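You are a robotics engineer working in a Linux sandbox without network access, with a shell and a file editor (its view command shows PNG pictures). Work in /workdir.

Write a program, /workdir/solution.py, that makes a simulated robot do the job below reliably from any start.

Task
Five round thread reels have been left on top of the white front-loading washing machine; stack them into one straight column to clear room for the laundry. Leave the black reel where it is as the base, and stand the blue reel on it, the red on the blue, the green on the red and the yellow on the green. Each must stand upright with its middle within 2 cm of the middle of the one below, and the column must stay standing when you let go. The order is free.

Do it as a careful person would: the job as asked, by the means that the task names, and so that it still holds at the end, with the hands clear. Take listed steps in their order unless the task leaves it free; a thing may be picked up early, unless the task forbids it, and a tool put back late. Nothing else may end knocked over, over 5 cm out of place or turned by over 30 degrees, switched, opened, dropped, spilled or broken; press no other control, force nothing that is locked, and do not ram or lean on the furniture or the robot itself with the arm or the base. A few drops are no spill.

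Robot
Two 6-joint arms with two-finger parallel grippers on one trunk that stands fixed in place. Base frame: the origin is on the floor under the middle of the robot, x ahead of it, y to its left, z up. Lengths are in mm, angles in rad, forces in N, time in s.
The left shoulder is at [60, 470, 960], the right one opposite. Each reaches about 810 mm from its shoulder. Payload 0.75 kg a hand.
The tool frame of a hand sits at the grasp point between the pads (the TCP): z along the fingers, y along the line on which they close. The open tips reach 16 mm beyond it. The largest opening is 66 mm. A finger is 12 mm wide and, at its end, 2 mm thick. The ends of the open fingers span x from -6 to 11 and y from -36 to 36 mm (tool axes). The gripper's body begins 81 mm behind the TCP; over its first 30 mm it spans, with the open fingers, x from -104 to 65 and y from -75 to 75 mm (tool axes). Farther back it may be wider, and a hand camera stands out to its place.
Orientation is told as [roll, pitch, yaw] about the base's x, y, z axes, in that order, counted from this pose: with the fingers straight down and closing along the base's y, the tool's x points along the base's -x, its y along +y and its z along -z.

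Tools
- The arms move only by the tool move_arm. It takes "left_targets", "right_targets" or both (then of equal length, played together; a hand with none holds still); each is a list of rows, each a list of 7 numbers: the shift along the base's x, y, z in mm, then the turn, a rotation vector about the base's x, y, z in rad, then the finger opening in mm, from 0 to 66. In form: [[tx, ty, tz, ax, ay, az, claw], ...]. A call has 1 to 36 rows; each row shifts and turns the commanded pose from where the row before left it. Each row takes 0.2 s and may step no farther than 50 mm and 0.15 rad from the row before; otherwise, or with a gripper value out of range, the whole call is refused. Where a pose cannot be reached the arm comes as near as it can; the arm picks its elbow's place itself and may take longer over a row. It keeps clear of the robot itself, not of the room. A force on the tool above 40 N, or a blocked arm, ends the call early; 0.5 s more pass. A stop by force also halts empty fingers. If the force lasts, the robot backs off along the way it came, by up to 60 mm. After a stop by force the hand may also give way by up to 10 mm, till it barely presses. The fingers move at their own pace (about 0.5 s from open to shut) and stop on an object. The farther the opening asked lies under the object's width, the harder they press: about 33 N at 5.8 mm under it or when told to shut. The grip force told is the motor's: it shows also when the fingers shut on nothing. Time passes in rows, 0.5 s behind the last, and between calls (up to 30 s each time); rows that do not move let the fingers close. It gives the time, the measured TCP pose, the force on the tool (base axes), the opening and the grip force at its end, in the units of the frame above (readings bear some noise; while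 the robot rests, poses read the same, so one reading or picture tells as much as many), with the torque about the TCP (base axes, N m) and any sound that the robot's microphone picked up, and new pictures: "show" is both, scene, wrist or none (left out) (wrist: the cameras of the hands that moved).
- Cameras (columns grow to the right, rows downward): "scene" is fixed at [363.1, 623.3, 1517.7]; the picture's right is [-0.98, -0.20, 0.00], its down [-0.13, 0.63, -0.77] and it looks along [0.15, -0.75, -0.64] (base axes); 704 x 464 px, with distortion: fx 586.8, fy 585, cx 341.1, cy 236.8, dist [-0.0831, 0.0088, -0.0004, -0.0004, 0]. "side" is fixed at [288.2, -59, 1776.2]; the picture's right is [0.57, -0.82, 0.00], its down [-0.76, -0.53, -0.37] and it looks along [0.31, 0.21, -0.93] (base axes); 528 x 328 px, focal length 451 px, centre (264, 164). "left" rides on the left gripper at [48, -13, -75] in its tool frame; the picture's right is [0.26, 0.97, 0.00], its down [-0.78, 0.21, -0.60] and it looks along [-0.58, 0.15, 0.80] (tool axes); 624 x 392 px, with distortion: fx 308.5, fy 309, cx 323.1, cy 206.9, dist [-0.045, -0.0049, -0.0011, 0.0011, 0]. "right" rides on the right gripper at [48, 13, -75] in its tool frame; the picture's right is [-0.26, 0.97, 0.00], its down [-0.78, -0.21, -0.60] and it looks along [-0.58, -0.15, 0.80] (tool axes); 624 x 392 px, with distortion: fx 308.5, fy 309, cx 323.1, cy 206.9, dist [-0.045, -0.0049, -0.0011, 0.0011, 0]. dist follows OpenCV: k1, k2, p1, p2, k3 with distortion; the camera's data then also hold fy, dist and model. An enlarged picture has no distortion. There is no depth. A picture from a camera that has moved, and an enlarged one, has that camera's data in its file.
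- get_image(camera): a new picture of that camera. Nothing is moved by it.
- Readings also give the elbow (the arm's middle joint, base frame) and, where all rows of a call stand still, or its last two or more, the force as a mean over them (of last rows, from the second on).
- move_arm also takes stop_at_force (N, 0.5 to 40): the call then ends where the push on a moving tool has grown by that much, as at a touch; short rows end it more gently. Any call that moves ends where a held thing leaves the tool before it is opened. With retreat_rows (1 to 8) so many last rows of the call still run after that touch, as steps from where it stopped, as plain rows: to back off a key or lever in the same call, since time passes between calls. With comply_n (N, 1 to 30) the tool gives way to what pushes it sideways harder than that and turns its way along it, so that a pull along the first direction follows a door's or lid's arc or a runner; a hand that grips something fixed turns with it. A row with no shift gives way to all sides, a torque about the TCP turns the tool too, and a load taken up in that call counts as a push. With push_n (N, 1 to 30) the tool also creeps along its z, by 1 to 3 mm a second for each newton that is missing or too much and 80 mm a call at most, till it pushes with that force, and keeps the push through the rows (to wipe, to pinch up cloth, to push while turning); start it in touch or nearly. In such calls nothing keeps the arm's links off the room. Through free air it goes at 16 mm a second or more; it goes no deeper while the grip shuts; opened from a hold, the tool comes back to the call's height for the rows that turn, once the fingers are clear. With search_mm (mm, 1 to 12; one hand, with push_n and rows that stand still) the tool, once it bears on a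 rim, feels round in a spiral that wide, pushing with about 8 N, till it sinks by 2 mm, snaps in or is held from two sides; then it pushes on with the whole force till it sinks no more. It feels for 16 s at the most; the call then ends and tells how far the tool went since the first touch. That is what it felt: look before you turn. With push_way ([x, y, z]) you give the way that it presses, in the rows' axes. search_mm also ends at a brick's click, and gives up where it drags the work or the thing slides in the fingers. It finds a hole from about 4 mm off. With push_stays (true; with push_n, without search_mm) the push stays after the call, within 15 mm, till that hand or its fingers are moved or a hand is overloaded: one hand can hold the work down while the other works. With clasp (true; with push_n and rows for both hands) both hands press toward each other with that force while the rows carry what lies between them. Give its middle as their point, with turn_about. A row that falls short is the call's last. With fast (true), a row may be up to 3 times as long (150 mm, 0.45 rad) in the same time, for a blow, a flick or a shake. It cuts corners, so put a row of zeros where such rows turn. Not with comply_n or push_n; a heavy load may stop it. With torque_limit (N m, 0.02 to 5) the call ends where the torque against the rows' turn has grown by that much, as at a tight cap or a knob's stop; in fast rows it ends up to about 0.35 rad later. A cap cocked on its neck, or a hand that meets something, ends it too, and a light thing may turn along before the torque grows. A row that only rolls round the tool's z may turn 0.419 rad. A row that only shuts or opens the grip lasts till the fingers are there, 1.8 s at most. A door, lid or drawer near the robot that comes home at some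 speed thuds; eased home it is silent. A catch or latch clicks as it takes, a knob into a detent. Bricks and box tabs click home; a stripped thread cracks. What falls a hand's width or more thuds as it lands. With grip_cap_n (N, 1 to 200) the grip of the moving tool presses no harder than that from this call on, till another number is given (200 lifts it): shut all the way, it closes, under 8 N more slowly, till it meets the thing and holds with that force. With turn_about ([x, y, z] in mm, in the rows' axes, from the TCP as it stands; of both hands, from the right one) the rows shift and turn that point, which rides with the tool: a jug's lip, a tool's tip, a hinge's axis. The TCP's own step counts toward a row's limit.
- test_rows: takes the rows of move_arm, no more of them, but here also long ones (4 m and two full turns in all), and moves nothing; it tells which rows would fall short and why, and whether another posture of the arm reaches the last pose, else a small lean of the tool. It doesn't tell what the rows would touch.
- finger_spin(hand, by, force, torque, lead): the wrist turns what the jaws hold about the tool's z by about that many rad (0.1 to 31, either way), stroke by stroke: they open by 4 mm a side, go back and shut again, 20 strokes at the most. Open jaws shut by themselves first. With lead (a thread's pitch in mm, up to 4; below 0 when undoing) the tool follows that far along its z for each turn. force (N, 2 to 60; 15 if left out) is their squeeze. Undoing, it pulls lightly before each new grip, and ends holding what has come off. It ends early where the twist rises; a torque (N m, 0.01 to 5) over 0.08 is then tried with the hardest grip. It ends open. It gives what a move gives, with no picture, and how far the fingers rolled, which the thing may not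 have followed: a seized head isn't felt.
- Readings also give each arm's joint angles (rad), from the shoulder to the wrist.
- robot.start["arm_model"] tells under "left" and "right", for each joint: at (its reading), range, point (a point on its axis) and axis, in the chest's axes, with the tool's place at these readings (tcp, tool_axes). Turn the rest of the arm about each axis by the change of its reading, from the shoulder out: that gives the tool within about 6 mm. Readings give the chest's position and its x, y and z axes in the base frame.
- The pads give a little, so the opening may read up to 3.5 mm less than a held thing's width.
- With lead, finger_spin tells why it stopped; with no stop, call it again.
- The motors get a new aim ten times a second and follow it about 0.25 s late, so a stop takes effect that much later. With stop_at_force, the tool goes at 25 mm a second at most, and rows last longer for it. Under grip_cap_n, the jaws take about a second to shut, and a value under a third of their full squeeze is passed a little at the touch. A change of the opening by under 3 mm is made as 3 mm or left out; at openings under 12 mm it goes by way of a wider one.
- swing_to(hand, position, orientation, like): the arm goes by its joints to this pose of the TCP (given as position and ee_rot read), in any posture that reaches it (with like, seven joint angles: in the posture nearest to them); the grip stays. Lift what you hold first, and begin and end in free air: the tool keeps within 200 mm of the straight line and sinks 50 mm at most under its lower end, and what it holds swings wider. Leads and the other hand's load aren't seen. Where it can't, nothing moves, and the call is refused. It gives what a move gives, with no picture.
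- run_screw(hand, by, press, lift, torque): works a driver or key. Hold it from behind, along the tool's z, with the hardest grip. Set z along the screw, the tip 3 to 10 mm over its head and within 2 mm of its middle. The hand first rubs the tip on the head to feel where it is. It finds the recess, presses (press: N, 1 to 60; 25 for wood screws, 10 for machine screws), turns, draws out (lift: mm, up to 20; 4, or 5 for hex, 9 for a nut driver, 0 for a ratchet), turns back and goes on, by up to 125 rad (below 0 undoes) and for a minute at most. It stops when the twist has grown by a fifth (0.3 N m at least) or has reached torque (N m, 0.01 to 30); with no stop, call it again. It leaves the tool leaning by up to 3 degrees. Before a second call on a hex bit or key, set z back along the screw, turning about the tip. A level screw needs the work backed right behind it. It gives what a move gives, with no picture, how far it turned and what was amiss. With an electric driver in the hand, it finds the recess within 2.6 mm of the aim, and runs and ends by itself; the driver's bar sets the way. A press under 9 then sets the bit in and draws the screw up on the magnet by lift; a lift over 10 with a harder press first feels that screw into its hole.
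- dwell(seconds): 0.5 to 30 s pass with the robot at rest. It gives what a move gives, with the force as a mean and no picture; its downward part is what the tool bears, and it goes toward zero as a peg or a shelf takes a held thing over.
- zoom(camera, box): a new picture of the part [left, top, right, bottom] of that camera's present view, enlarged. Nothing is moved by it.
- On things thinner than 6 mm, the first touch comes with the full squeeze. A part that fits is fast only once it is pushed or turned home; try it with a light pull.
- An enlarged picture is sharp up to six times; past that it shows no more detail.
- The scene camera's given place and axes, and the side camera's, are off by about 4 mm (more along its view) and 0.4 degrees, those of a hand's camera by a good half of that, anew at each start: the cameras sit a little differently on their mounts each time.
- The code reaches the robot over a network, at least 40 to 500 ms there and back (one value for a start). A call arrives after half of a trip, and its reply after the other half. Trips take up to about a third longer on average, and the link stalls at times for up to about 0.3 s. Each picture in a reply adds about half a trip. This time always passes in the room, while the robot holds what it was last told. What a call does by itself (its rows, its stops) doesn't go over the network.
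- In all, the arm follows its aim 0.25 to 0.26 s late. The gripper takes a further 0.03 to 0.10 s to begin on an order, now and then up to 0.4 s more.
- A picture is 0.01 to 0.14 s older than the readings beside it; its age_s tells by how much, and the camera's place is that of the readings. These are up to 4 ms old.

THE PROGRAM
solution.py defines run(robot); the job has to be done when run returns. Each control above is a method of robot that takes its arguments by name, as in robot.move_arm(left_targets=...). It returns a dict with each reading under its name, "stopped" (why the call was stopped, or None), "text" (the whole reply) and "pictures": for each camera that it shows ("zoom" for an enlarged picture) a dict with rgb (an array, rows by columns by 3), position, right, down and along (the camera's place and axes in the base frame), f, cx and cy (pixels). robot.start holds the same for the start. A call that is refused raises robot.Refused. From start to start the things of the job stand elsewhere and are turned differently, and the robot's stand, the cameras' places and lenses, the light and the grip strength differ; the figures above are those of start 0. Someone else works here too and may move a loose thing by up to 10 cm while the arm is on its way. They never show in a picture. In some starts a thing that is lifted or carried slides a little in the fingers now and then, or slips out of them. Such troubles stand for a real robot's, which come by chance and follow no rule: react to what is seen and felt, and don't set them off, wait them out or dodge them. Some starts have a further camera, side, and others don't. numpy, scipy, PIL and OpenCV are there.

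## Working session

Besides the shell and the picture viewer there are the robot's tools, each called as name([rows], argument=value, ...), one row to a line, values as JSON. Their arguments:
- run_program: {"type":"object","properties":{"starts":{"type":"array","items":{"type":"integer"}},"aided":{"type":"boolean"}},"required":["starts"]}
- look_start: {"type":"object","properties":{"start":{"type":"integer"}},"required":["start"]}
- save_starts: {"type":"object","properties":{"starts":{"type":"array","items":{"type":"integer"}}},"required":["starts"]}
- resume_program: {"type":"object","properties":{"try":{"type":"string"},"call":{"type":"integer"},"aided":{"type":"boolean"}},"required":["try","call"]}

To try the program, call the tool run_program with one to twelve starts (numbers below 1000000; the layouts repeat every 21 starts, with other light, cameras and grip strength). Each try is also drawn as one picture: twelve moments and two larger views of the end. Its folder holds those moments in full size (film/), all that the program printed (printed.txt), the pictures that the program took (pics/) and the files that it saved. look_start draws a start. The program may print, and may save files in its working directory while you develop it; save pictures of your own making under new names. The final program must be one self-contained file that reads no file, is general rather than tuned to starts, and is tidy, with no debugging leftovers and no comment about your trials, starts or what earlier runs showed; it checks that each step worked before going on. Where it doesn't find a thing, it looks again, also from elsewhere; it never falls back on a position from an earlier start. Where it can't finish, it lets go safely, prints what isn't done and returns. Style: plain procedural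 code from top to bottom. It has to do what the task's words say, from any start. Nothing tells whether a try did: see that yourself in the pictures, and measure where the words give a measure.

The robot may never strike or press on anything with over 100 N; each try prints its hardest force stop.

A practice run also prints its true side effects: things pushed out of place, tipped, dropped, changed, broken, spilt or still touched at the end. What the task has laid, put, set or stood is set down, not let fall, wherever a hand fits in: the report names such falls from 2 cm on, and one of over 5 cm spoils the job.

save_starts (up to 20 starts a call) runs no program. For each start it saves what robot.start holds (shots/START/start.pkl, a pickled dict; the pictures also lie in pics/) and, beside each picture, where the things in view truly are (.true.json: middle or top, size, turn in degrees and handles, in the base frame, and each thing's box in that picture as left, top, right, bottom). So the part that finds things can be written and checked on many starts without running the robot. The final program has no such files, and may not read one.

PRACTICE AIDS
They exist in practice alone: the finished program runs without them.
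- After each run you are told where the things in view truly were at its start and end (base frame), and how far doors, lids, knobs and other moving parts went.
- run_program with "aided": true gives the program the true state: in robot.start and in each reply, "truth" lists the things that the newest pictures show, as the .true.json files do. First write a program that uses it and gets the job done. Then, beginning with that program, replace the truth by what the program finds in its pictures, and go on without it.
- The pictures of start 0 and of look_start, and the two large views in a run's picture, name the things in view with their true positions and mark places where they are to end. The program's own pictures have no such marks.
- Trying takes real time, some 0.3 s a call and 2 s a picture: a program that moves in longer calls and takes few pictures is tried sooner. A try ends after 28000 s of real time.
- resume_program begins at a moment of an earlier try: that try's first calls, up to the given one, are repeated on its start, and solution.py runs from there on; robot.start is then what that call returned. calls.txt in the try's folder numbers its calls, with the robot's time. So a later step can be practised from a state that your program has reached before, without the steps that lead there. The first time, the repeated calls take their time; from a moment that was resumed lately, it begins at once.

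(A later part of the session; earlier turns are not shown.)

View /tmp/a.png

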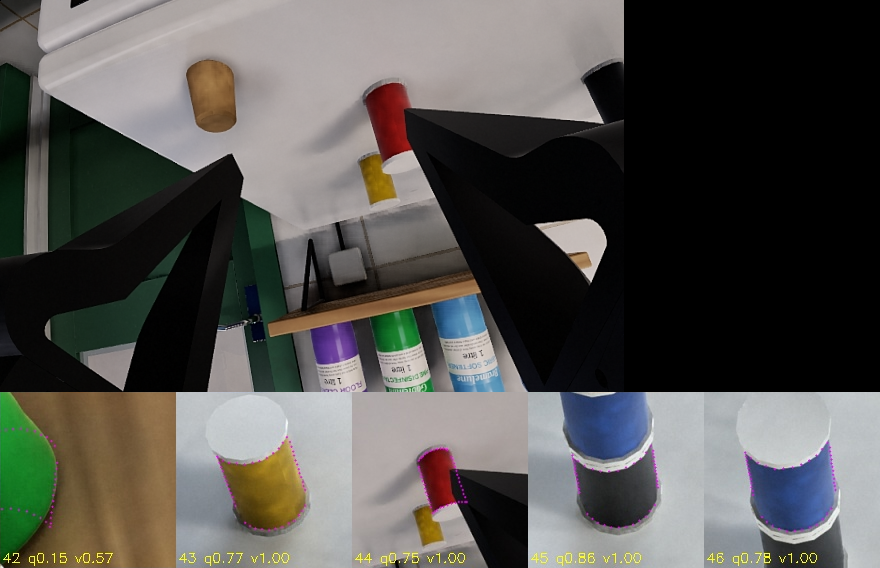

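```bash
cd /workdir; cat src/5_job.py
```

```text
# ---------------------------------------------------------------- finding things

def search(picture, room, colour):
    """The likeliest places of a reel in a picture, as (credit, centre, axis): where it last was,
    then where it seems to stand, at any level, or to lie."""
    last = room["last"].get(colour)
    if last and in_view(picture["rgb"], project(picture, last[0])):
        yield 0.1, *last
    if room["top"] is None:
        found = reel_candidates(picture, colour, np.arange(*SPACE_Z, 40), [UP])
    else:
        found = (reel_candidates(picture, colour, room["top"] + HEIGHT * (np.arange(5) + 0.5), [UP])
                 + reel_candidates(picture, colour, [room["top"] + FLANGE],
                                   [heading(angle) for angle in np.arange(12) * np.pi / 12]))
    for _, centre, axis in sorted(found, key=lambda candidate: -candidate[0])[:5]:
        yield 0.0, centre, axis


def stands_on(centre, below, within):
    offset = centre - below - HEIGHT * UP
    return np.hypot(*offset[:2]) < within and abs(offset[2]) < HEIGHT / 2


def bears_another(room, centre):
    return any(stands_on(other, centre, 2 * FLANGE) for other, _ in room["reels"].values())


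def resting_place(picture, room, colour, centre):
    """Where on its line of sight an upright reel stands. If it is not seen where it last was,
    its size tells whether it is on the top or on another reel."""
    last = room["last"].get(colour)
    if last and is_upright(last) and np.linalg.norm(at_height(picture, centre, last[0][2]) - last[0]) < 20:
        return at_height(picture, centre, last[0][2]) if picture.get("enlarged") == "scene" else last[0]
    places = [at_height(picture, centre, room["top"] + HEIGHT / 2)]
    for below, _ in filter(is_upright, room["reels"].values()):
        place = at_height(picture, centre, below[2] + HEIGHT)
        if stands_on(place, below, 1.5 * FLANGE):
            places.append(place)
    return min(places, key=lambda place: abs(place[2] - centre[2]))


def confirm(picture, room, colour, centre, axis):
    """How well the reel's outline fits about there, and its centre and axis. Its size has to suit a place of rest."""
    mask, eye = colour_mask(picture, colour), picture["position"]
    centres = eye + np.outer(np.linspace(0.85, 1.15, 11), centre - eye)
    centres = (centres[:, None] + grid((-3, 0, 3), (-3, 0, 3)) @ [picture["right"], picture["down"]]).reshape(-1, 3)
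    centre = centres[match_reels(picture, mask, centres, axis).argmax()]
    centre, axis, quality, _ = fit_reel(picture, mask, centre, axis, centre, 60, 0.03 if axis[2] else 0.15)
    if room["top"] is None:
        return quality, (centre, axis)
    if is_upright((centre, axis)):
        place, axis = resting_place(picture, room, colour, centre), UP
    else:
        place, axis = at_height(picture, centre, room["top"] + FLANGE), unit(axis * [1, 1, 0])
    return quality * (np.linalg.norm(place - centre) < 30 + 0.035 * np.linalg.norm(centre - eye)), (place, axis)


def missing_reels(room):
    held = [arm["held"]["colour"] for arm in room["arms"] if arm["held"]]
    return [colour for colour in ORDER if colour not in held and colour not in room["reels"]]


def is_hidden(picture, point, things, radius):
    """Whether one of the things (points with this radius) lies between the camera and the point."""
    sight_line, offsets = unit(point - picture["position"]), np.reshape(things, (-1, 3)) - point
    return ((np.linalg.norm(np.cross(offsets, sight_line), axis=1) < radius) & (offsets @ sight_line < -FLANGE)).any()


def close_up(robot, room, camera, point):
    """An enlarged picture of what a fixed camera sees round the point."""
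    picture = room["pictures"][camera]
    size = np.array(picture["rgb"].shape[1::-1])
    corner = np.clip(project(picture, point) - size / 10, 0, size - size / 5)
    reply = robot.zoom(camera=camera, box=[int(value) for value in (*corner, *(corner + size / 5))])
    return dict(reply["pictures"]["zoom"], enlarged=camera)


def find_missing(robot, room, picture, fixed_camera=None):
    """Note the missing reels where their outlines fit best. A fixed camera measures each in an enlarged picture."""
    for colour in missing_reels(room):
        best = (0.5, None)
        for credit, centre, axis in search(picture, room, colour):
            view = close_up(robot, room, fixed_camera, centre) if fixed_camera else picture
            quality, reel = confirm(view, room, colour, centre, axis)
            best = max(best, (quality + credit, reel), key=lambda fit: fit[0])
            if best[0] > 0.75:
                break
        if best[1]:
            room["reels"][colour] = best[1]


def find_from_fixed(robot, room, camera):
    room["pictures"][camera] = robot.get_image(camera=camera)["pictures"][camera]
    find_missing(robot, room, room["pictures"][camera], camera)


def find_from_hand(robot, room, arm):
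    """Find the missing reels in a hand's picture, taking its bearings from a known reel."""
    picture = hand_picture(robot, arm)
    if any(register(arm, picture, colour, reel, 45) for colour, reel in room["reels"].items()
           if in_view(picture["rgb"], project(picture, reel[0]), 40)):
        picture = hand_picture(robot, arm)
    find_missing(robot, room, picture)


def find_from_elsewhere(robot, room):
    """Look for the missing reels with the free hands, from where they are and then from other places."""
    for y, arm in itertools.product((None, 0, 200, -200), room["arms"]):
        if arm["held"] or not missing_reels(room):
            continue
        if y is not None:
            point = np.array([np.mean(SPACE_X), y, room["top"]])
            way = heading(bearing(arm, point))
            position = arm["shoulder"] + np.clip((point - arm["shoulder"]) @ way - 230, 330, 450) * way
            position[2] = room["top"] + 210
            slope = np.arctan2(210, np.linalg.norm((point - position)[:2]) + 80)
            travel(robot, room, arm, (position, grip_turn(UP, way, slope + 0.25)))
        find_from_hand(robot, room, arm)
        park(robot, room, arm)


def measure_top(robot, room):
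    """Find the height of the machine's top, and a part of it that is safe to use, from the reels on it."""
    for camera in room["cameras"]:
        if len(room["reels"]) < 3:
            find_from_fixed(robot, room, camera)
    for arm in room["arms"]:
        if not room["reels"]:
            find_from_hand(robot, room, arm)
    if not room["reels"]:
        raise Setback("no reel is seen")
    centres = np.array([centre for centre, _ in room["reels"].values()])
    room["top"] = np.median(centres[centres[:, 2] < centres[:, 2].min() + 35, 2]) - HEIGHT / 2
    room["ground"] = Delaunay((centres[:, None, :2] + grid((-5, 5), (-5, 5))).reshape(-1, 2))
    room["reels"] = {colour: (at_height(room["pictures"]["scene"], centre, room["top"] + HEIGHT / 2), UP)
                     for colour, (centre, _) in room["reels"].items() if centre[2] < room["top"] + HEIGHT + 10}


def survey(robot, room):
    """Find all reels that are not in a hand, and the cork. A reel that is not seen keeps its last place
    if others hide that, or if one still stands on it."""
    if room["top"] is None:
        measure_top(robot, room)
    room["last"] = {colour: reel for colour, reel in room["reels"].items() if colour != room["lost"]}
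    room["reels"], room["pictures"], room["lost"] = {}, {}, None
    for camera in room["cameras"]:
        if missing_reels(room):
            find_from_fixed(robot, room, camera)
            seen = [centre for centre, _ in room["reels"].values()]
            for colour in filter(room["last"].get, reversed(missing_reels(room))):
                centre = room["last"][colour][0]
                if bears_another(room, centre) or is_hidden(room["pictures"][camera], centre, seen, 40):
                    room["reels"][colour] = room["last"][colour]
    if missing_reels(room):
        print("looking with the hands for:", ", ".join(missing_reels(room)))
        find_from_elsewhere(robot, room)
< truncated lines 205-237 >
...colour} reel has been moved")


def register(arm, picture, colour, reel, reach):
    """Find a reel of known place in the hand's picture, within reach of where the hand expects it,
    and correct the hand's place and tilt by it."""
    centre, axis = reel
    mask, steps = colour_mask(picture, colour), np.linspace(-reach, reach, 2 * int(reach / 2.2) + 1)
    offsets = grid(steps, steps, np.linspace(-reach, reach, 7))
    sight_line = unit(centre - picture["position"])
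    sideways = unit(np.cross(axis, sight_line))
    centres = centre + offsets @ [sideways, np.cross(sight_line, sideways), sight_line]
    scores = match_reels(picture, mask, centres, axis) - 0.08 * np.linalg.norm(offsets, axis=1) / reach
    seen, seen_axis, quality, _ = fit_reel(picture, mask, centres[scores.argmax()], axis, centre, reach / 3, reach / 650)
    if quality < 0.35 or np.linalg.norm(seen - centre) > reach + 4:
        return False
    correction, position = turn_between(seen_axis, axis), hand_pose(arm)[0]
    arm["tilt"] = correction @ arm["tilt"]
    arm["shift"] = arm["shift"] + centre - position - correction @ (seen - position)
    return True


def find_again(room, arm, picture, colour, reach):
    """Register the hand by a reel; if that is not there, doubt its place and forget the hand's corrections."""
    if not register(arm, picture, colour, room["reels"][colour], reach):
        room["lost"], arm["shift"], arm["tilt"] = colour, np.zeros(3), np.eye(3)
        raise Setback(f"the {colour} reel is not where it was")


def measure_held(arm, picture):
    """Measure how the reel sits in the fingers; where it no longer fits, seek where it has slid or turned to."""
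    held, (position, turn) = arm["held"], hand_pose(arm)
    mask, centre = colour_mask(picture, held["colour"]), position + turn @ held["centre"]
    fits = [fit_reel(picture, mask, centre, turn @ held["axis"], centre, 6, 0.04)]
    if fits[0][2] < 0.62:
        offsets, options = grid(np.arange(-20, 21, 2), (-3, 0, 3), np.arange(-20, 21, 2)), []
        centres = centre + offsets @ turn.T
        for angle in np.linspace(-0.6, 0.6, 9):
            axis = turn @ rotation([0, angle, 0]) @ held["axis"]
            scores = match_reels(picture, mask, centres, axis) - 0.003 * np.linalg.norm(offsets, axis=1)
            options.append((scores.max() - 0.1 * abs(angle), centres[scores.argmax()], axis))
        _, centre, axis = max(options, key=lambda option: option[0])
        fits.append(fit_reel(picture, mask, centre, axis, centre, 10, 0.2))
    centre, axis, quality, _ = fits[-1] if fits[-1][2] > fits[0][2] + 0.06 else fits[0]
    if quality < 0.35:
        raise Setback(f"the {held['colour']} reel is not seen in the fingers")
    held["centre"], held["axis"] = turn.T @ (centre - position), turn.T @ axis


def register_by_scene(robot, room, arm, alone):
    """Correct the hand's place, but not its height, by where the scene camera sees the held reel.
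    The black fingers may hide a part of it; then this view counts less, unless it is the only one."""
    held, (position, turn) = arm["held"], hand_pose(arm)
    centre, axis = position + turn @ held["centre"], turn @ held["axis"]
    picture = close_up(robot, room, "scene", centre)
    mask, steps = colour_mask(picture, held["colour"]), np.arange(-20, 21)
    centres = centre + grid(steps, steps) @ [picture["right"], picture["down"]]
    scores = match_reels(picture, np.maximum(mask, colour_mask(picture, "black") / 2), centres, axis)
    start = centres[(scores - 0.002 * np.linalg.norm(centres - centre, axis=1)).argmax()]
    seen, _, quality, _ = fit_reel(picture, mask, start, axis, start, 2, 0.02)
    miss = at_height(picture, seen, centre[2]) - centre
    weight = quality > 0.4 if alone else ramp(quality, 0.3, 0.7) * ramp(np.linalg.norm(miss), 14, 7)
    arm["shift"] = arm["shift"] + weight * miss


# ---------------------------------------------------------------- handling reels

def park(robot, room, arm):
    """Bring an arm back to where it started, out of the fixed camera's view of the reels."""
    if arm["away"]:
        arm["grip"] = arm["grip"] if arm["held"] else OPEN_WIDE
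        travel(robot, room, arm, in_room(arm, arm["home"]))
        swing_home(robot, arm)
        arm["away"] = False


def withdraw(robot, room, arm):
    """Lift the hand off whatever stands between its fingers and park it, going on after a stop."""
    for _ in range(3):
        try:
            if arm["away"] and gaps_along(room, arm, [arm["joints"]])[0] < 40:
                move(robot, arm, [raised_pose(arm, *RETREAT)], pace=10.0)
            park(robot, room, arm)
        except (Setback, robot.Refused) as setback:
            print(setback)


def pick(robot, room, arm, colour, poses):
    """Close in on the reel under the eye of the hand's camera, grip it and lift it."""
    reel = room["reels"][colour]
    if bears_another(room, reel[0]):
        raise Setback(f"the {colour} reel cannot be taken, as another stands on it")
    opening = arm["grip"] = OPEN_TO_PICK if is_upright(reel) else OPEN_LOW
    travel(robot, room, arm, poses[0])
    find_again(room, arm, hand_picture(robot, arm), colour, 45)
    for pose, reach in zip(poses[:-1], (14, 12, 8)):
        settle(robot, arm, pose, 3.0)
        find_again(room, arm, hand_picture(robot, arm), colour, reach)
        if reach > 8:
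            check_unmoved(robot, room, arm)
    for _ in range(3):
        settle(robot, arm, poses[-1], 1.5)
        find_again(room, arm, hand_picture(robot, arm), colour, 6)
        miss = poses[-1][1].T @ (hand_pose(arm)[0] - poses[-1][0])
        if abs(miss[1]) < 2 and np.linalg.norm(miss) < 4:
            break
    position, turn = hand_pose(arm)
    set_grip(robot, arm, 2 * FLANGE + 6)
    set_grip(robot, arm, 0)
    if not 1.5 * THREAD < arm["opening"] < 2 * FLANGE + 4:
        set_grip(robot, arm, opening)
        raise Setback(f"the fingers did not close on the {colour} reel")
    axis = turn.T @ reel[1]
    arm["held"] = {"colour": colour, "centre": turn.T @ (reel[0] - position), "axis": -np.sign(axis[0]) * axis,
                   "tries": 0}
    del room["reels"][colour]
    move(robot, arm, [raised_pose(arm, 25), (poses[1][0] + 35 * UP, turn)], pace=8.0)
    measure_held(arm, hand_picture(robot, arm))


def foot_offset(arm, target):
    """How far the held reel's foot is beside its place, and its rim's lowest point above it."""
    position, turn = hand_pose(arm)
    axis = turn @ arm["held"]["axis"]
    offset = position + turn @ arm["held"]["centre"] - HEIGHT / 2 * axis - (target - HEIGHT / 2 * UP)
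    return np.hypot(*(offset - FLANGE * axis)[:2]), offset[2] - FLANGE * np.hypot(*axis[:2])


def let_go(robot, room, arm, place):
    """Open the fingers a little, and wide if the reel then stands by itself. One that leans on them is gripped again."""
    held, arm["held"] = arm["held"], None
    set_grip(robot, arm, 2 * FLANGE + 4)
    picture, (position, turn) = hand_picture(robot, arm), hand_pose(arm)
    centre = position + turn @ held["centre"]
    _, axis, quality, _ = fit_reel(picture, colour_mask(picture, held["colour"]), centre, UP, centre, 8, 0.2)
    if quality > 0.5 and np.hypot(*axis[:2]) > 0.13 and held["tries"] < 3:
        arm["held"] = held
        set_grip(robot, arm, 0)
        raise Setback(f"the {held['colour']} reel did not stand by itself")
    room["reels"][held["colour"]] = (place, UP)
    set_grip(robot, arm, OPEN_WIDE if place[2] > room["top"] + HEIGHT else OPEN_TO_PICK)
    if arm["opening"] < OPEN_TO_PICK - 6:
        raise Setback("the fingers did not open")


def lower(robot, arm, distance):
    """Lower the hand gently, and tell whether it sank. Where the forearm slopes upward, the hand goes
    a little outward, so that the shoulder, which rises only in jerks, need not rise."""
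    (position, turn), (waist, shoulder, elbow) = hand_pose(arm), arm["joints"][:3]
    outward = max(np.tan(shoulder - elbow + 0.03), 0) * heading(waist)
    move(robot, arm, [(position + distance * (outward - UP), turn)], pace=1.5)
    return position[2] - hand_pose(arm)[0][2] > min(0.8, 0.4 * distance)


def measure_both(robot, room, arm, base, reach):
    """Measure the held reel and the base reel in one picture. From close by the base may be out of view."""
    picture, reel = hand_picture(robot, arm), room["reels"][base]
    measure_held(arm, picture)
    shown = in_view(picture["rgb"], project(picture, outline(picture["position"], *reel, 0)[0]), 3).mean()
    if reach > HOVER or shown > 0.42:
        find_again(room, arm, picture, base, reach)
        return True
    return shown > 0.28 and register(arm, picture, base, reel, reach)


def stack(robot, room, arm, base, way):
    """Stand the held reel on the base reel, a little toward the column's axis, measuring one against the other.
    The scene camera helps with the last millimetres. The reel is let go just short of touching, as a gripped reel
    can push the light base aside. Where the hand's camera loses the base, touch tells the height."""
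    held, below = arm["held"], room["reels"][base][0]
    target = below + HEIGHT * UP + (room["base"] - below) * [0.4, 0.4, 0]
    travel(robot, room, arm, place_poses(arm, held, target, way)[0])
    measure_both(robot, room, arm, base, 40)
    for step, reach in ((1, 18), (2, 10)):
        settle(robot, arm, place_poses(arm, held, target, way)[step], 3.0)
        measure_both(robot, room, arm, base, reach)
        check_unmoved(robot, room, arm)
    for pose in place_poses(arm, held, target, way)[3:]:
        settle(robot, arm, pose, 2.0)
    stalls = 0
    for allowed in np.linspace(3.5, 7, 16):
        seen = measure_both(robot, room, arm, base, 7)
        gap = foot_offset(arm, target)[1]
        down = (seen and gap < (3.0 if stalls else 2.2)) or (stalls >= 2 and gap < 8)
        if down and not seen:
            arm["shift"] = arm["shift"] - gap * UP
        register_by_scene(robot, room, arm, not seen)
        beside, gap = foot_offset(arm, target)
        if down and beside < allowed:
            let_go(robot, room, arm, target)
            return
        if gap < -9:
            break
        if beside > (allowed - 1 if gap > 4.5 else allowed):
            if gap < 4.5:
                move(robot, arm, [raised_pose(arm, HOVER + 2)], pace=4.0)
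            settle(robot, arm, place_pose(arm, held, target, way, HOVER), 1.2)
            stalls = 0
        else:
            step = max(gap - 4, np.clip(gap - 1.3, 1, 2.5)) if seen else max(gap - 5, 2.5)
            stalls = 0 if lower(robot, arm, step) else stalls + 1
    raise Setback(f"the {held['colour']} reel could not be lined up with the {base} one")


def set_down(robot, room, arm, spot, way):
    """Stand the held reel on the top, lowering it till the hand sinks no more."""
    held = arm["held"]
    travel(robot, room, arm, place_pose(arm, held, spot, way, 70, 25))
    for lift in (24, 12):
        measure_held(arm, hand_picture(robot, arm))
        settle(robot, arm, place_pose(arm, held, spot, way, lift), 2.0)
    stalls = 0
    for _ in range(18):
        stalls = 0 if lower(robot, arm, 2.5) else stalls + 1
        if stalls == 2:
            let_go(robot, room, arm, spot)
            return
    raise Setback("the top was not felt under the reel")


def column_height(room):
    """How many reels, from the black one up, stand as they should. One well off the middle is to be
    set again, unless it already bears another."""
    centres = [room["reels"][colour][0] for colour in itertools.takewhile(
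        lambda colour: colour in room["reels"] and is_upright(room["reels"][colour]), ORDER)]
    offsets = []
    for level, centre in enumerate(centres):
        offset = np.linalg.norm((centre - centres[max(level - 1, 0)])[:2])
        if offset > 19 or abs(centre[2] - room["top"] - HEIGHT * (level + 0.5)) > HEIGHT / 2:
            break
        offsets.append(offset)
    return len(offsets) - bool(offsets and offsets[-1] > 13)


def stand_aside(robot, room, arm, spots):
    """Stand the held reel on the first of these spots that the hand reaches, or on another free one."""
    for spot in spots + free_spots(room, arm["held"]["colour"]):
        rating, way = best_place(room, arm, arm["held"], spot)
        if rating > -np.inf:
            set_down(robot, room, arm, spot, way)
            return
    raise Setback(f"there is no place to stand the {arm['held']['colour']} reel")


def bring_next(robot, room, level):
    """Stack the next reel, or stand a reel where it can be taken better. A reel still in a hand comes first.
    A grasp or a way to the column is listed as failed till it has worked."""
    colour, arm, spot = ORDER[level], next((arm for arm in room["arms"] if arm["held"]), None), None
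    if arm is None:
        if colour not in room["reels"] or room["base"] is None:
            raise Setback(f"the {colour} reel is not found")
        _, poses, arm, taken, spot = plan_next(room, level)
        arm["failed"].append(poses[-1])
        pick(robot, room, arm, taken, poses)
        arm["failed"].pop()
    held = arm["held"]
    held["tries"] += 1
    if spot is None and held["colour"] == colour == "black":
        spot = room["base"]
    if spot is None and held["colour"] == colour and held["tries"] <= 3:
        target = place_in_column(room, level)
        rating, way = best_place(room, arm, held, target)
        if rating > -np.inf:
            arm["failed"].append(place_pose(arm, held, target, way, HOVER))
            stack(robot, room, arm, ORDER[level - 1], way)
            arm["failed"].pop()
            return
    stand_aside(robot, room, arm, [] if spot is None else [spot])


def run(robot):
    arms = [new_arm(robot.start, name) for name in ("left", "right")]
    room = {"arms": arms, "cameras": [name for name in ("scene", "side") if name in robot.start["pictures"]],
            "pictures": {}, "top": None, "ground": None, "base": None, "corks": None,
            "reels": {}, "last": {}, "lost": None}
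    level, setbacks = 0, 0
    for number in range(ROUNDS + 1):
        giving_up = number == ROUNDS or setbacks == SETBACKS
        try:
            for arm in arms if number == 0 else ():
                swing_home(robot, arm)
            survey(robot, room)
            level = column_height(room)
            if level == len(ORDER):
                print("done: the five reels stand in one column")
                return
            if not giving_up:
                bring_next(robot, room, level)
                setbacks = 0
            for arm in arms:
                if giving_up and arm["held"]:
                    stand_aside(robot, room, arm, [])
        except (Setback, robot.Refused) as setback:
            print(setback)
            setbacks += 1
        for arm in arms:
            withdraw(robot, room, arm)
        if giving_up:
            break
    print("not done; these reels are not in the column:", ", ".join(ORDER[level:]))
```

```bash
cd /workdir; cat src/1_head.py src/2_vision.py
```

```text
"""Stack five thread reels into one column: black (left in place), blue, red, green, yellow.

The fixed camera finds the reels. The hand's camera guides each grasp, and measures the held
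reel against the one below while it is set down. Lengths are in mm, angles in rad.
"""
import itertools

import cv2
import numpy as np
from numpy.lib.stride_tricks import sliding_window_view
from scipy.optimize import least_squares
from scipy.spatial import Delaunay
from scipy.spatial.transform import Rotation

ORDER = ("black", "blue", "red", "green", "yellow")
HUES = {"blue": (222, 20), "red": (358, 15), "green": (118, 30), "yellow": (46, 10), "cork": (30, 7)}

# A reel is a faceted roll of thread between two white flanges.
HEIGHT, FLANGE, THREAD, THREAD_HALF, FACETS = 55.0, 16.0, 14.4, 24.5, 14
CORK_RADIUS, CORK_HEIGHT = 14.0, 30.0
OUTLINE_POINTS = 24                             # on each side and each end of a reel's thread
ON_END = np.arange(4 * OUTLINE_POINTS) // OUTLINE_POINTS % 2
BLUR_LOSS = np.array([0.4, 0.25])               # pixels that blur takes off the thread's sides and ends, give or take as much

# The space in front of the robot in which things are sought.
SPACE_X, SPACE_Y, SPACE_Z = (300, 900), (-480, 480), (700, 1050)

# Joints: waist, shoulder, elbow, forearm roll, wrist bend, wrist spin. A joint rests off its command
# by its sag and trails it by its friction, so commands are sent ahead by as much.
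SAG = np.array([0, 23, -6, 0, -3, 0]) * 1e-3
FRICTION = np.array([1.2, 17, 4.5, 1, 2, 1]) * 1e-3
LEAD_LIMIT = np.array([12, 45, 28, 20, 20, 20]) * 1e-3
JOINTS_LOW = np.array([-2.9, 0.19, 0.22, -3.0, 0.16, -3.0])     # clear of the stops and of a straight elbow or wrist
JOINTS_HIGH = np.array([2.9, 3.0, 2.6, 3.0, 2.15, 3.0])
STRETCHED, ELBOW_STEP = 1.15, 0.14      # under this bend the elbow moves in steps, in turns with the shoulder

PITCHES = np.radians(np.arange(20, 56, 5))      # slants of the fingers below the level
SWINGS = np.radians(np.arange(-60, 61, 10))     # turns of the fingers off the arm's direction
LEANS = np.radians(np.arange(21))               # of a reel that is held at the end of the arm's reach
MOST_LEAN, LEAST_BEND = np.radians(9), 0.38     # of a reel that is set down, and of the elbow then
ROOMY = 24.0                                    # a clearance that needs no more
OPEN_WIDE, OPEN_TO_PICK, OPEN_LOW = 66.0, 58.0, 46.0     # the last for a lying reel, close over the top
RETREAT = (80.0, 48.0)                          # up and back, to get the fingers clear of a reel
HAND_CAMERA = np.array([48.0, 0.0, -75.0])      # its place in the tool frame, seen from the side
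HOVER = 8.0                                     # height over its place at which a reel is lined up
ROUNDS, SETBACKS = 24, 8                        # tries at taking a reel: in all, and failed ones in a row

UP = np.array([0.0, 0.0, 1.0])


class Setback(Exception):
    """A step did not work as planned; the robot backs off and looks again."""


# ---------------------------------------------------------------- geometry

def unit(vector):
    return vector / np.linalg.norm(vector, axis=-1, keepdims=True)


def heading(angle):
    return np.array([np.cos(angle), np.sin(angle), 0.0])


def rotation(vector):
    return Rotation.from_rotvec(vector).as_matrix()


def turn_between(start, end):
    """The smallest rotation that takes one unit vector to another."""
    normal = np.cross(start, end)
    sine = np.linalg.norm(normal)
    return rotation(normal * np.arctan2(sine, start @ end) / max(sine, 1e-9))


def grid(*ranges):
    return np.stack(np.meshgrid(*ranges, indexing="ij"), -1).reshape(-1, len(ranges)).astype(float)


def ramp(value, zero, one):
    return np.clip((value - zero) / (one - zero), 0, 1)


# ---------------------------------------------------------------- pictures

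def project(picture, points):
    """The pixels (column, row) of points in the base frame."""
    offset = points - picture["position"]
    depth = np.maximum(offset @ picture["along"], 1.0)
    x, y = offset @ picture["right"] / depth, offset @ picture["down"] / depth
    if picture.get("dist") is not None:
        k1, k2, p1, p2, k3 = picture["dist"][:5]
        r2 = np.minimum(x * x + y * y, 2.0)
        radial = 1 + r2 * (k1 + r2 * (k2 + r2 * k3))
        x, y = (x * radial + 2 * p1 * x * y + p2 * (r2 + 2 * x * x),
                y * radial + 2 * p2 * x * y + p1 * (r2 + 2 * y * y))
    focal_y = picture.get("fy") or picture["f"]
    return np.stack([picture["cx"] + picture["f"] * x, picture["cy"] + focal_y * y], -1) - 0.5


def at_height(picture, point, height):
    """The point at this height that the camera sees in the same direction."""
    eye = picture["position"]
    return eye + (point - eye) * (height - eye[2]) / (point[2] - eye[2])


def in_view(image, pixels, margin=0):
    return ((pixels >= margin) & (pixels <= np.array(image.shape[1::-1]) - 1 - margin)).all(-1)


def look_up(image, pixels):
    """The image's values at the nearest pixels."""
    index = np.clip(pixels + 0.5, 0, np.array(image.shape[1::-1]) - 1).astype(int)
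    return image[index[..., 1], index[..., 0]]


def colour_mask(picture, colour):
    """How well each pixel has the colour, from 0 to 1, with the picture's pale parts taken as white."""
    smooth = np.exp(cv2.GaussianBlur(np.log(picture["rgb"].astype(np.float32) + 8), (0, 0), 0.7)) - 8
    pixels = smooth[::3, ::3].reshape(-1, 3)
    white = np.maximum(np.median(pixels[pixels.min(1) >= np.percentile(pixels.min(1), 80)], axis=0), 60)
    hue, saturation, brightness = cv2.split(cv2.cvtColor(np.maximum(smooth, 0) / white, cv2.COLOR_RGB2HSV))
    if colour == "black":
        return ramp(brightness, 0.42, 0.28) * ramp(saturation * brightness, 0.14, 0.08)
    if colour == "white":
        return ramp(brightness, 0.3, 0.45) * ramp(saturation, 0.35, 0.25)
    middle, width = HUES[colour]
    off = np.abs((hue - middle + 180) % 360 - 180)
    return (ramp(off, width + 8, width) * ramp(saturation, 0.22, 0.4)
            * ramp(saturation * brightness, 0.03, 0.07))


def reel_points(eye, centres, axis, places, overhang=0.0):
    """Points given as (toward the eye, sideways, along the axis), for reels at these centres.
    With an overhang, they crowd into the part of the thread that the nearer flange does not hide."""
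    sideways = unit(np.cross(axis, eye - centres))
    toward = np.cross(sideways, axis)
    slope = ((eye - centres) @ axis) / ((eye - centres) * toward).sum(-1)
    hidden = np.clip(overhang * slope[..., None], -30, 30)
    heights = places[:, 2] * (1 - np.abs(hidden) / (2 * THREAD_HALF)) - hidden / 2
    return (centres[..., None, :] + places[:, :1] * toward[..., None, :]
            + places[:, 1:2] * sideways[..., None, :] + heights[..., None] * axis)


def match_reels(picture, mask, centres, axis):
    """For each centre: how well a reel there has the colour inside its outline and not outside."""
    eye, arc = picture["position"], np.linspace(-0.9, 0.9, 5)
    inside = np.array([THREAD * heading(a) + h * UP for a in arc for h in np.linspace(-21, 21, 7)])
    outside = np.array([[0, side * 18, h] for side in (-1, 1) for h in np.linspace(-21, 21, 7)]
                       + [FLANGE * heading(a) + h * UP for a in arc for h in (-27, 27)])
    scores = np.zeros(len(centres))
    pixels = project(picture, reel_points(eye, centres, axis, inside[[14, 17, 20]], 3.0))
    likely = np.flatnonzero((look_up(mask, pixels) * in_view(mask, pixels)).max(1) > 0.5)
    for places, overhang, sign in ((inside, 3.0, 1), (outside, 0.0, -1)):
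        pixels = project(picture, reel_points(eye, centres[likely], axis, places, overhang))
        seen = in_view(mask, pixels)
        scores[likely] += sign * (look_up(mask, pixels) * seen).sum(1) / (seen.sum(1) + 1)
        likely = likely[scores[likely] > 0.3]
    return scores


def outline(eye, centre, axis, spin):
    """Points on the visible edge of a reel's thread, each with a neighbour along that edge
    and one outside of it. spin is the angle from the eye's direction to a corner of the facets."""
    count, facet = OUTLINE_POINTS, 2 * np.pi / FACETS
    height = (eye - centre) @ axis
    distance = np.linalg.norm(eye - centre - height * axis)
    corners = spin + facet * np.arange(FACETS)
    bearings = np.sin(corners) / (distance - THREAD * np.cos(corners))
    along, arc = np.linspace(-22, 22, count), np.linspace(-1.1, 1.1, count)
    flats = np.cos(facet / 2) / np.cos((arc - spin) % facet - facet / 2)
    points, tangents, outward = [], [], []
    for sign in (-1, 1):
        corner = corners[np.argmax(sign * bearings)]
        points.append(np.outer(along, UP) + THREAD * heading(corner))
        tangents.append(np.tile(UP, (count, 1)))
        outward.append(np.tile([0, sign, 0], (count, 1)))
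        radius = flats * (FLANGE if sign * height > THREAD_HALF else THREAD)
        points.append(np.c_[radius * np.cos(arc), radius * np.sin(arc), np.full(count, sign * THREAD_HALF)])
        tangents.append(np.c_[-np.sin(arc), np.cos(arc), np.zeros(count)])
        outward.append(np.tile(sign * UP, (count, 1)))
    points = np.vstack(points)
    places = np.vstack([points, points + 0.3 * np.vstack(tangents), points + 0.3 * np.vstack(outward)])
    overhang = np.tile(np.repeat([7.0, 0.0], count), 6) * (abs(height) > THREAD_HALF)
    return reel_points(eye, centre, axis, places, overhang).reshape(3, -1, 3)


def find_edges(picture, mask, shape, reach, scale):
    """Where the thread ends, within reach pixels across the outline: pixels, normals, which were found.
    That is the first sharp step outward. Thread in shade is merely dark, and its sides have a pale sheen."""
    pixels, ahead, outside = project(picture, shape)
    normals = unit((ahead - pixels)[:, ::-1] * [1, -1])
    normals *= np.sign((normals * (outside - pixels)).sum(1, keepdims=True))
    sheen = int(5 * scale)
    steps = np.arange(-np.ceil(reach) - 4 - sheen / 2, np.ceil(reach) + 4.1, 0.5)
    probes = (pixels[:, None] + steps[:, None] * normals[:, None]).astype(np.float32)
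    colours, coloured = (cv2.remap(image.astype(np.float32), probes, None, cv2.INTER_LINEAR,
                                   borderMode=cv2.BORDER_REPLICATE) for image in (picture["rgb"], mask))
    grey = colours.min(2)
    level = np.median(grey[coloured > 0.5]) if (coloured > 0.5).any() else 0
    thread = sliding_window_view(((coloured > 0.3) | (grey < 1.4 * level + 24))[:, :-12], sheen + 5, axis=1)
    by_thread = np.where(ON_END[:, None], thread[:, :, -5:].any(2), thread.any(2))
    step, slope = (np.linalg.norm(colours[:, span:] - colours[:, :-span], axis=2)[:, sheen:] for span in (4, 16))
    before, peak, after = step[:, 5:-7], step[:, 6:-6], step[:, 7:-5]
    sharp = by_thread & (peak == sliding_window_view(step[:, 3:-3], 7, axis=1).max(2)) & (peak > 0.33 * slope)
    sharp &= peak > np.maximum(18, 0.3 * (peak * sharp).max(1, keepdims=True))
    nudge = np.clip(0.25 * (before - after) / np.minimum(before - 2 * peak + after, -1e-6), -0.5, 0.5)
    first = sharp.argmax(1)
    edges = pixels + (steps[first + 8 + sheen] + nudge[np.arange(len(pixels)), first])[:, None] * normals
    has_colour = (coloured > 0.5).any(1).mean() > 0.1
    return edges, normals, in_view(mask, edges, 3) & sharp.any(1) & has_colour


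def fit_reel(picture, mask, start, axis, expected, spread, tilt_spread):
    """Fit the reel's outline to the picture, beginning at start. What the picture leaves open is
    taken from the expected centre and the given axis, within the spreads.
    Gives the centre, the axis, the share of the visible outline that fits and the share that is visible."""
    eye = picture["position"]
    scale = picture["f"] / max((start - eye) @ picture["along"], 30)
    sideways = unit(np.cross(axis, eye - start))
    tilts = np.array([sideways, np.cross(sideways, axis)])
    loss = BLUR_LOSS * (0.1 if picture.get("enlarged") else 1)

    def shape(state):
        return outline(eye, state[:3], unit(axis + state[3:5] @ tilts), state[5])

    def distances(state, edges, normals):
        return ((project(picture, shape(state)[0]) - edges) * normals).sum(1) - state[6 + ON_END]

    def misses(state, edges, normals, found, softness):
        miss = distances(state, edges, normals)[found] / softness
        return np.r_[np.sign(miss) * np.sqrt(np.log1p(miss ** 2)) * min(softness, 0.7),
                     (state[:3] - expected) / spread, state[3:5] / tilt_spread, state[6:] / loss - 1]

    def solve(state, edge_data, softness):
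        return least_squares(misses, state, args=(*edge_data, softness), max_nfev=12,
                             x_scale=[1, 1, 1, 0.02, 0.02, 0.1, 0.3, 0.3], diff_step=1e-6)

    state = np.r_[start, 0, 0, 0.1, loss]           # centre, two tilts, spin of the facets, loss by blur
    for reach in (5.0, 2.5, 1.2):
        edge_data = find_edges(picture, mask, shape(state), max(reach * scale, 2), scale)
        state = solve(state, edge_data, max(0.3 * reach * scale, 0.6)).x
    edge_data = find_edges(picture, mask, shape(state), max(0.8 * scale, 2), scale)
    spins = 0.05 + np.arange(4) * np.pi / (2 * FACETS)
    state = min((solve(np.r_[state[:5], spin, state[6:]], edge_data, 0.5) for spin in spins), key=lambda s: s.cost).x
    edges, normals, found = find_edges(picture, mask, shape(state), max(1.5 * scale, 3), scale)
    visible = in_view(mask, project(picture, shape(state)[0]), 3)
    fits = found & (np.abs(distances(state, edges, normals)) < max(0.3 * scale, 0.7))
    return state[:3], unit(axis + state[3:5] @ tilts), fits.sum() / max(visible.sum(), 16), visible.mean()


def whiteness(picture, white, centres, axis):
    """For each centre: how white the nearer flange of a reel there looks, and what lies round the reel."""
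    eye = picture["position"]
    flange = centres + np.outer(np.sign((eye - centres) @ axis), HEIGHT / 2 * axis)
    ring = np.array([np.cos(a) * picture["right"] + np.sin(a) * picture["down"] for a in np.arange(12) * np.pi / 6])
    around = np.concatenate([centres[:, None] + radius * ring for radius in (34, 46)], axis=1)
    return (0.6 + 0.4 * look_up(white, project(picture, flange))) * look_up(white, project(picture, around)).mean(1)


def reel_candidates(picture, colour, heights, axes):
    """The few places, at these heights and with these axes, that look most like the reel on the white top."""
    mask, white = colour_mask(picture, colour), colour_mask(picture, "white")
    centres = grid(np.arange(*SPACE_X, 3), np.arange(*SPACE_Y, 3), heights)
    pixels = project(picture, centres)
    near = cv2.dilate(mask, np.ones((21, 21), np.uint8))
    centres = centres[in_view(mask, pixels) & (look_up(near, pixels) > 0.5)]
    if not len(centres):
        return []
    pixels = project(picture, centres)
    scores = np.array([match_reels(picture, mask, centres, axis) for axis in axes])
    for row, axis in zip(scores, axes):
        row[row > 0] *= 0.25 + 0.75 * whiteness(picture, white, centres[row > 0], axis) ** 2
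    candidates = []
    while scores.max() > 0.17 and len(candidates) < 3:
        which, best = np.unravel_index(scores.argmax(), scores.shape)
        candidates.append((scores[which, best], centres[best], axes[which]))
        size = picture["f"] * HEIGHT / np.linalg.norm(centres[best] - picture["position"])
        scores[:, np.linalg.norm(pixels - pixels[best], axis=1) < 0.6 * size] = 0
    return candidates


def cork_in(picture, top, others):
    """The middle of the cork that stands on the white top, or None. others: middles of things that are not it."""
    mask, white = colour_mask(picture, "cork"), colour_mask(picture, "white")
    centres = grid(np.arange(*SPACE_X, 3), np.arange(*SPACE_Y, 3), [top + CORK_HEIGHT / 2])
    pixels = project(picture, centres)
    centres = centres[in_view(mask, pixels) & (look_up(mask, pixels) > 0.5)]
    for other in others:
        sight_line = unit(other - picture["position"])
        centres = centres[np.linalg.norm(np.cross(centres - other, sight_line), axis=1) > 36]
    ring = np.array([np.cos(a) * picture["right"] + np.sin(a) * picture["down"]
                     for a in np.linspace(0, 2 * np.pi, 12, endpoint=False)])
    inner, outer = (project(picture, centres[:, None] + radius * ring) for radius in (7, 22))
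    scores = look_up(mask, inner).mean(1) - look_up(mask, outer).mean(1)
    scores *= look_up(white, outer).mean(1) > 0.45
    return centres[scores.argmax()] if len(scores) and scores.max() > 0.8 else None
```

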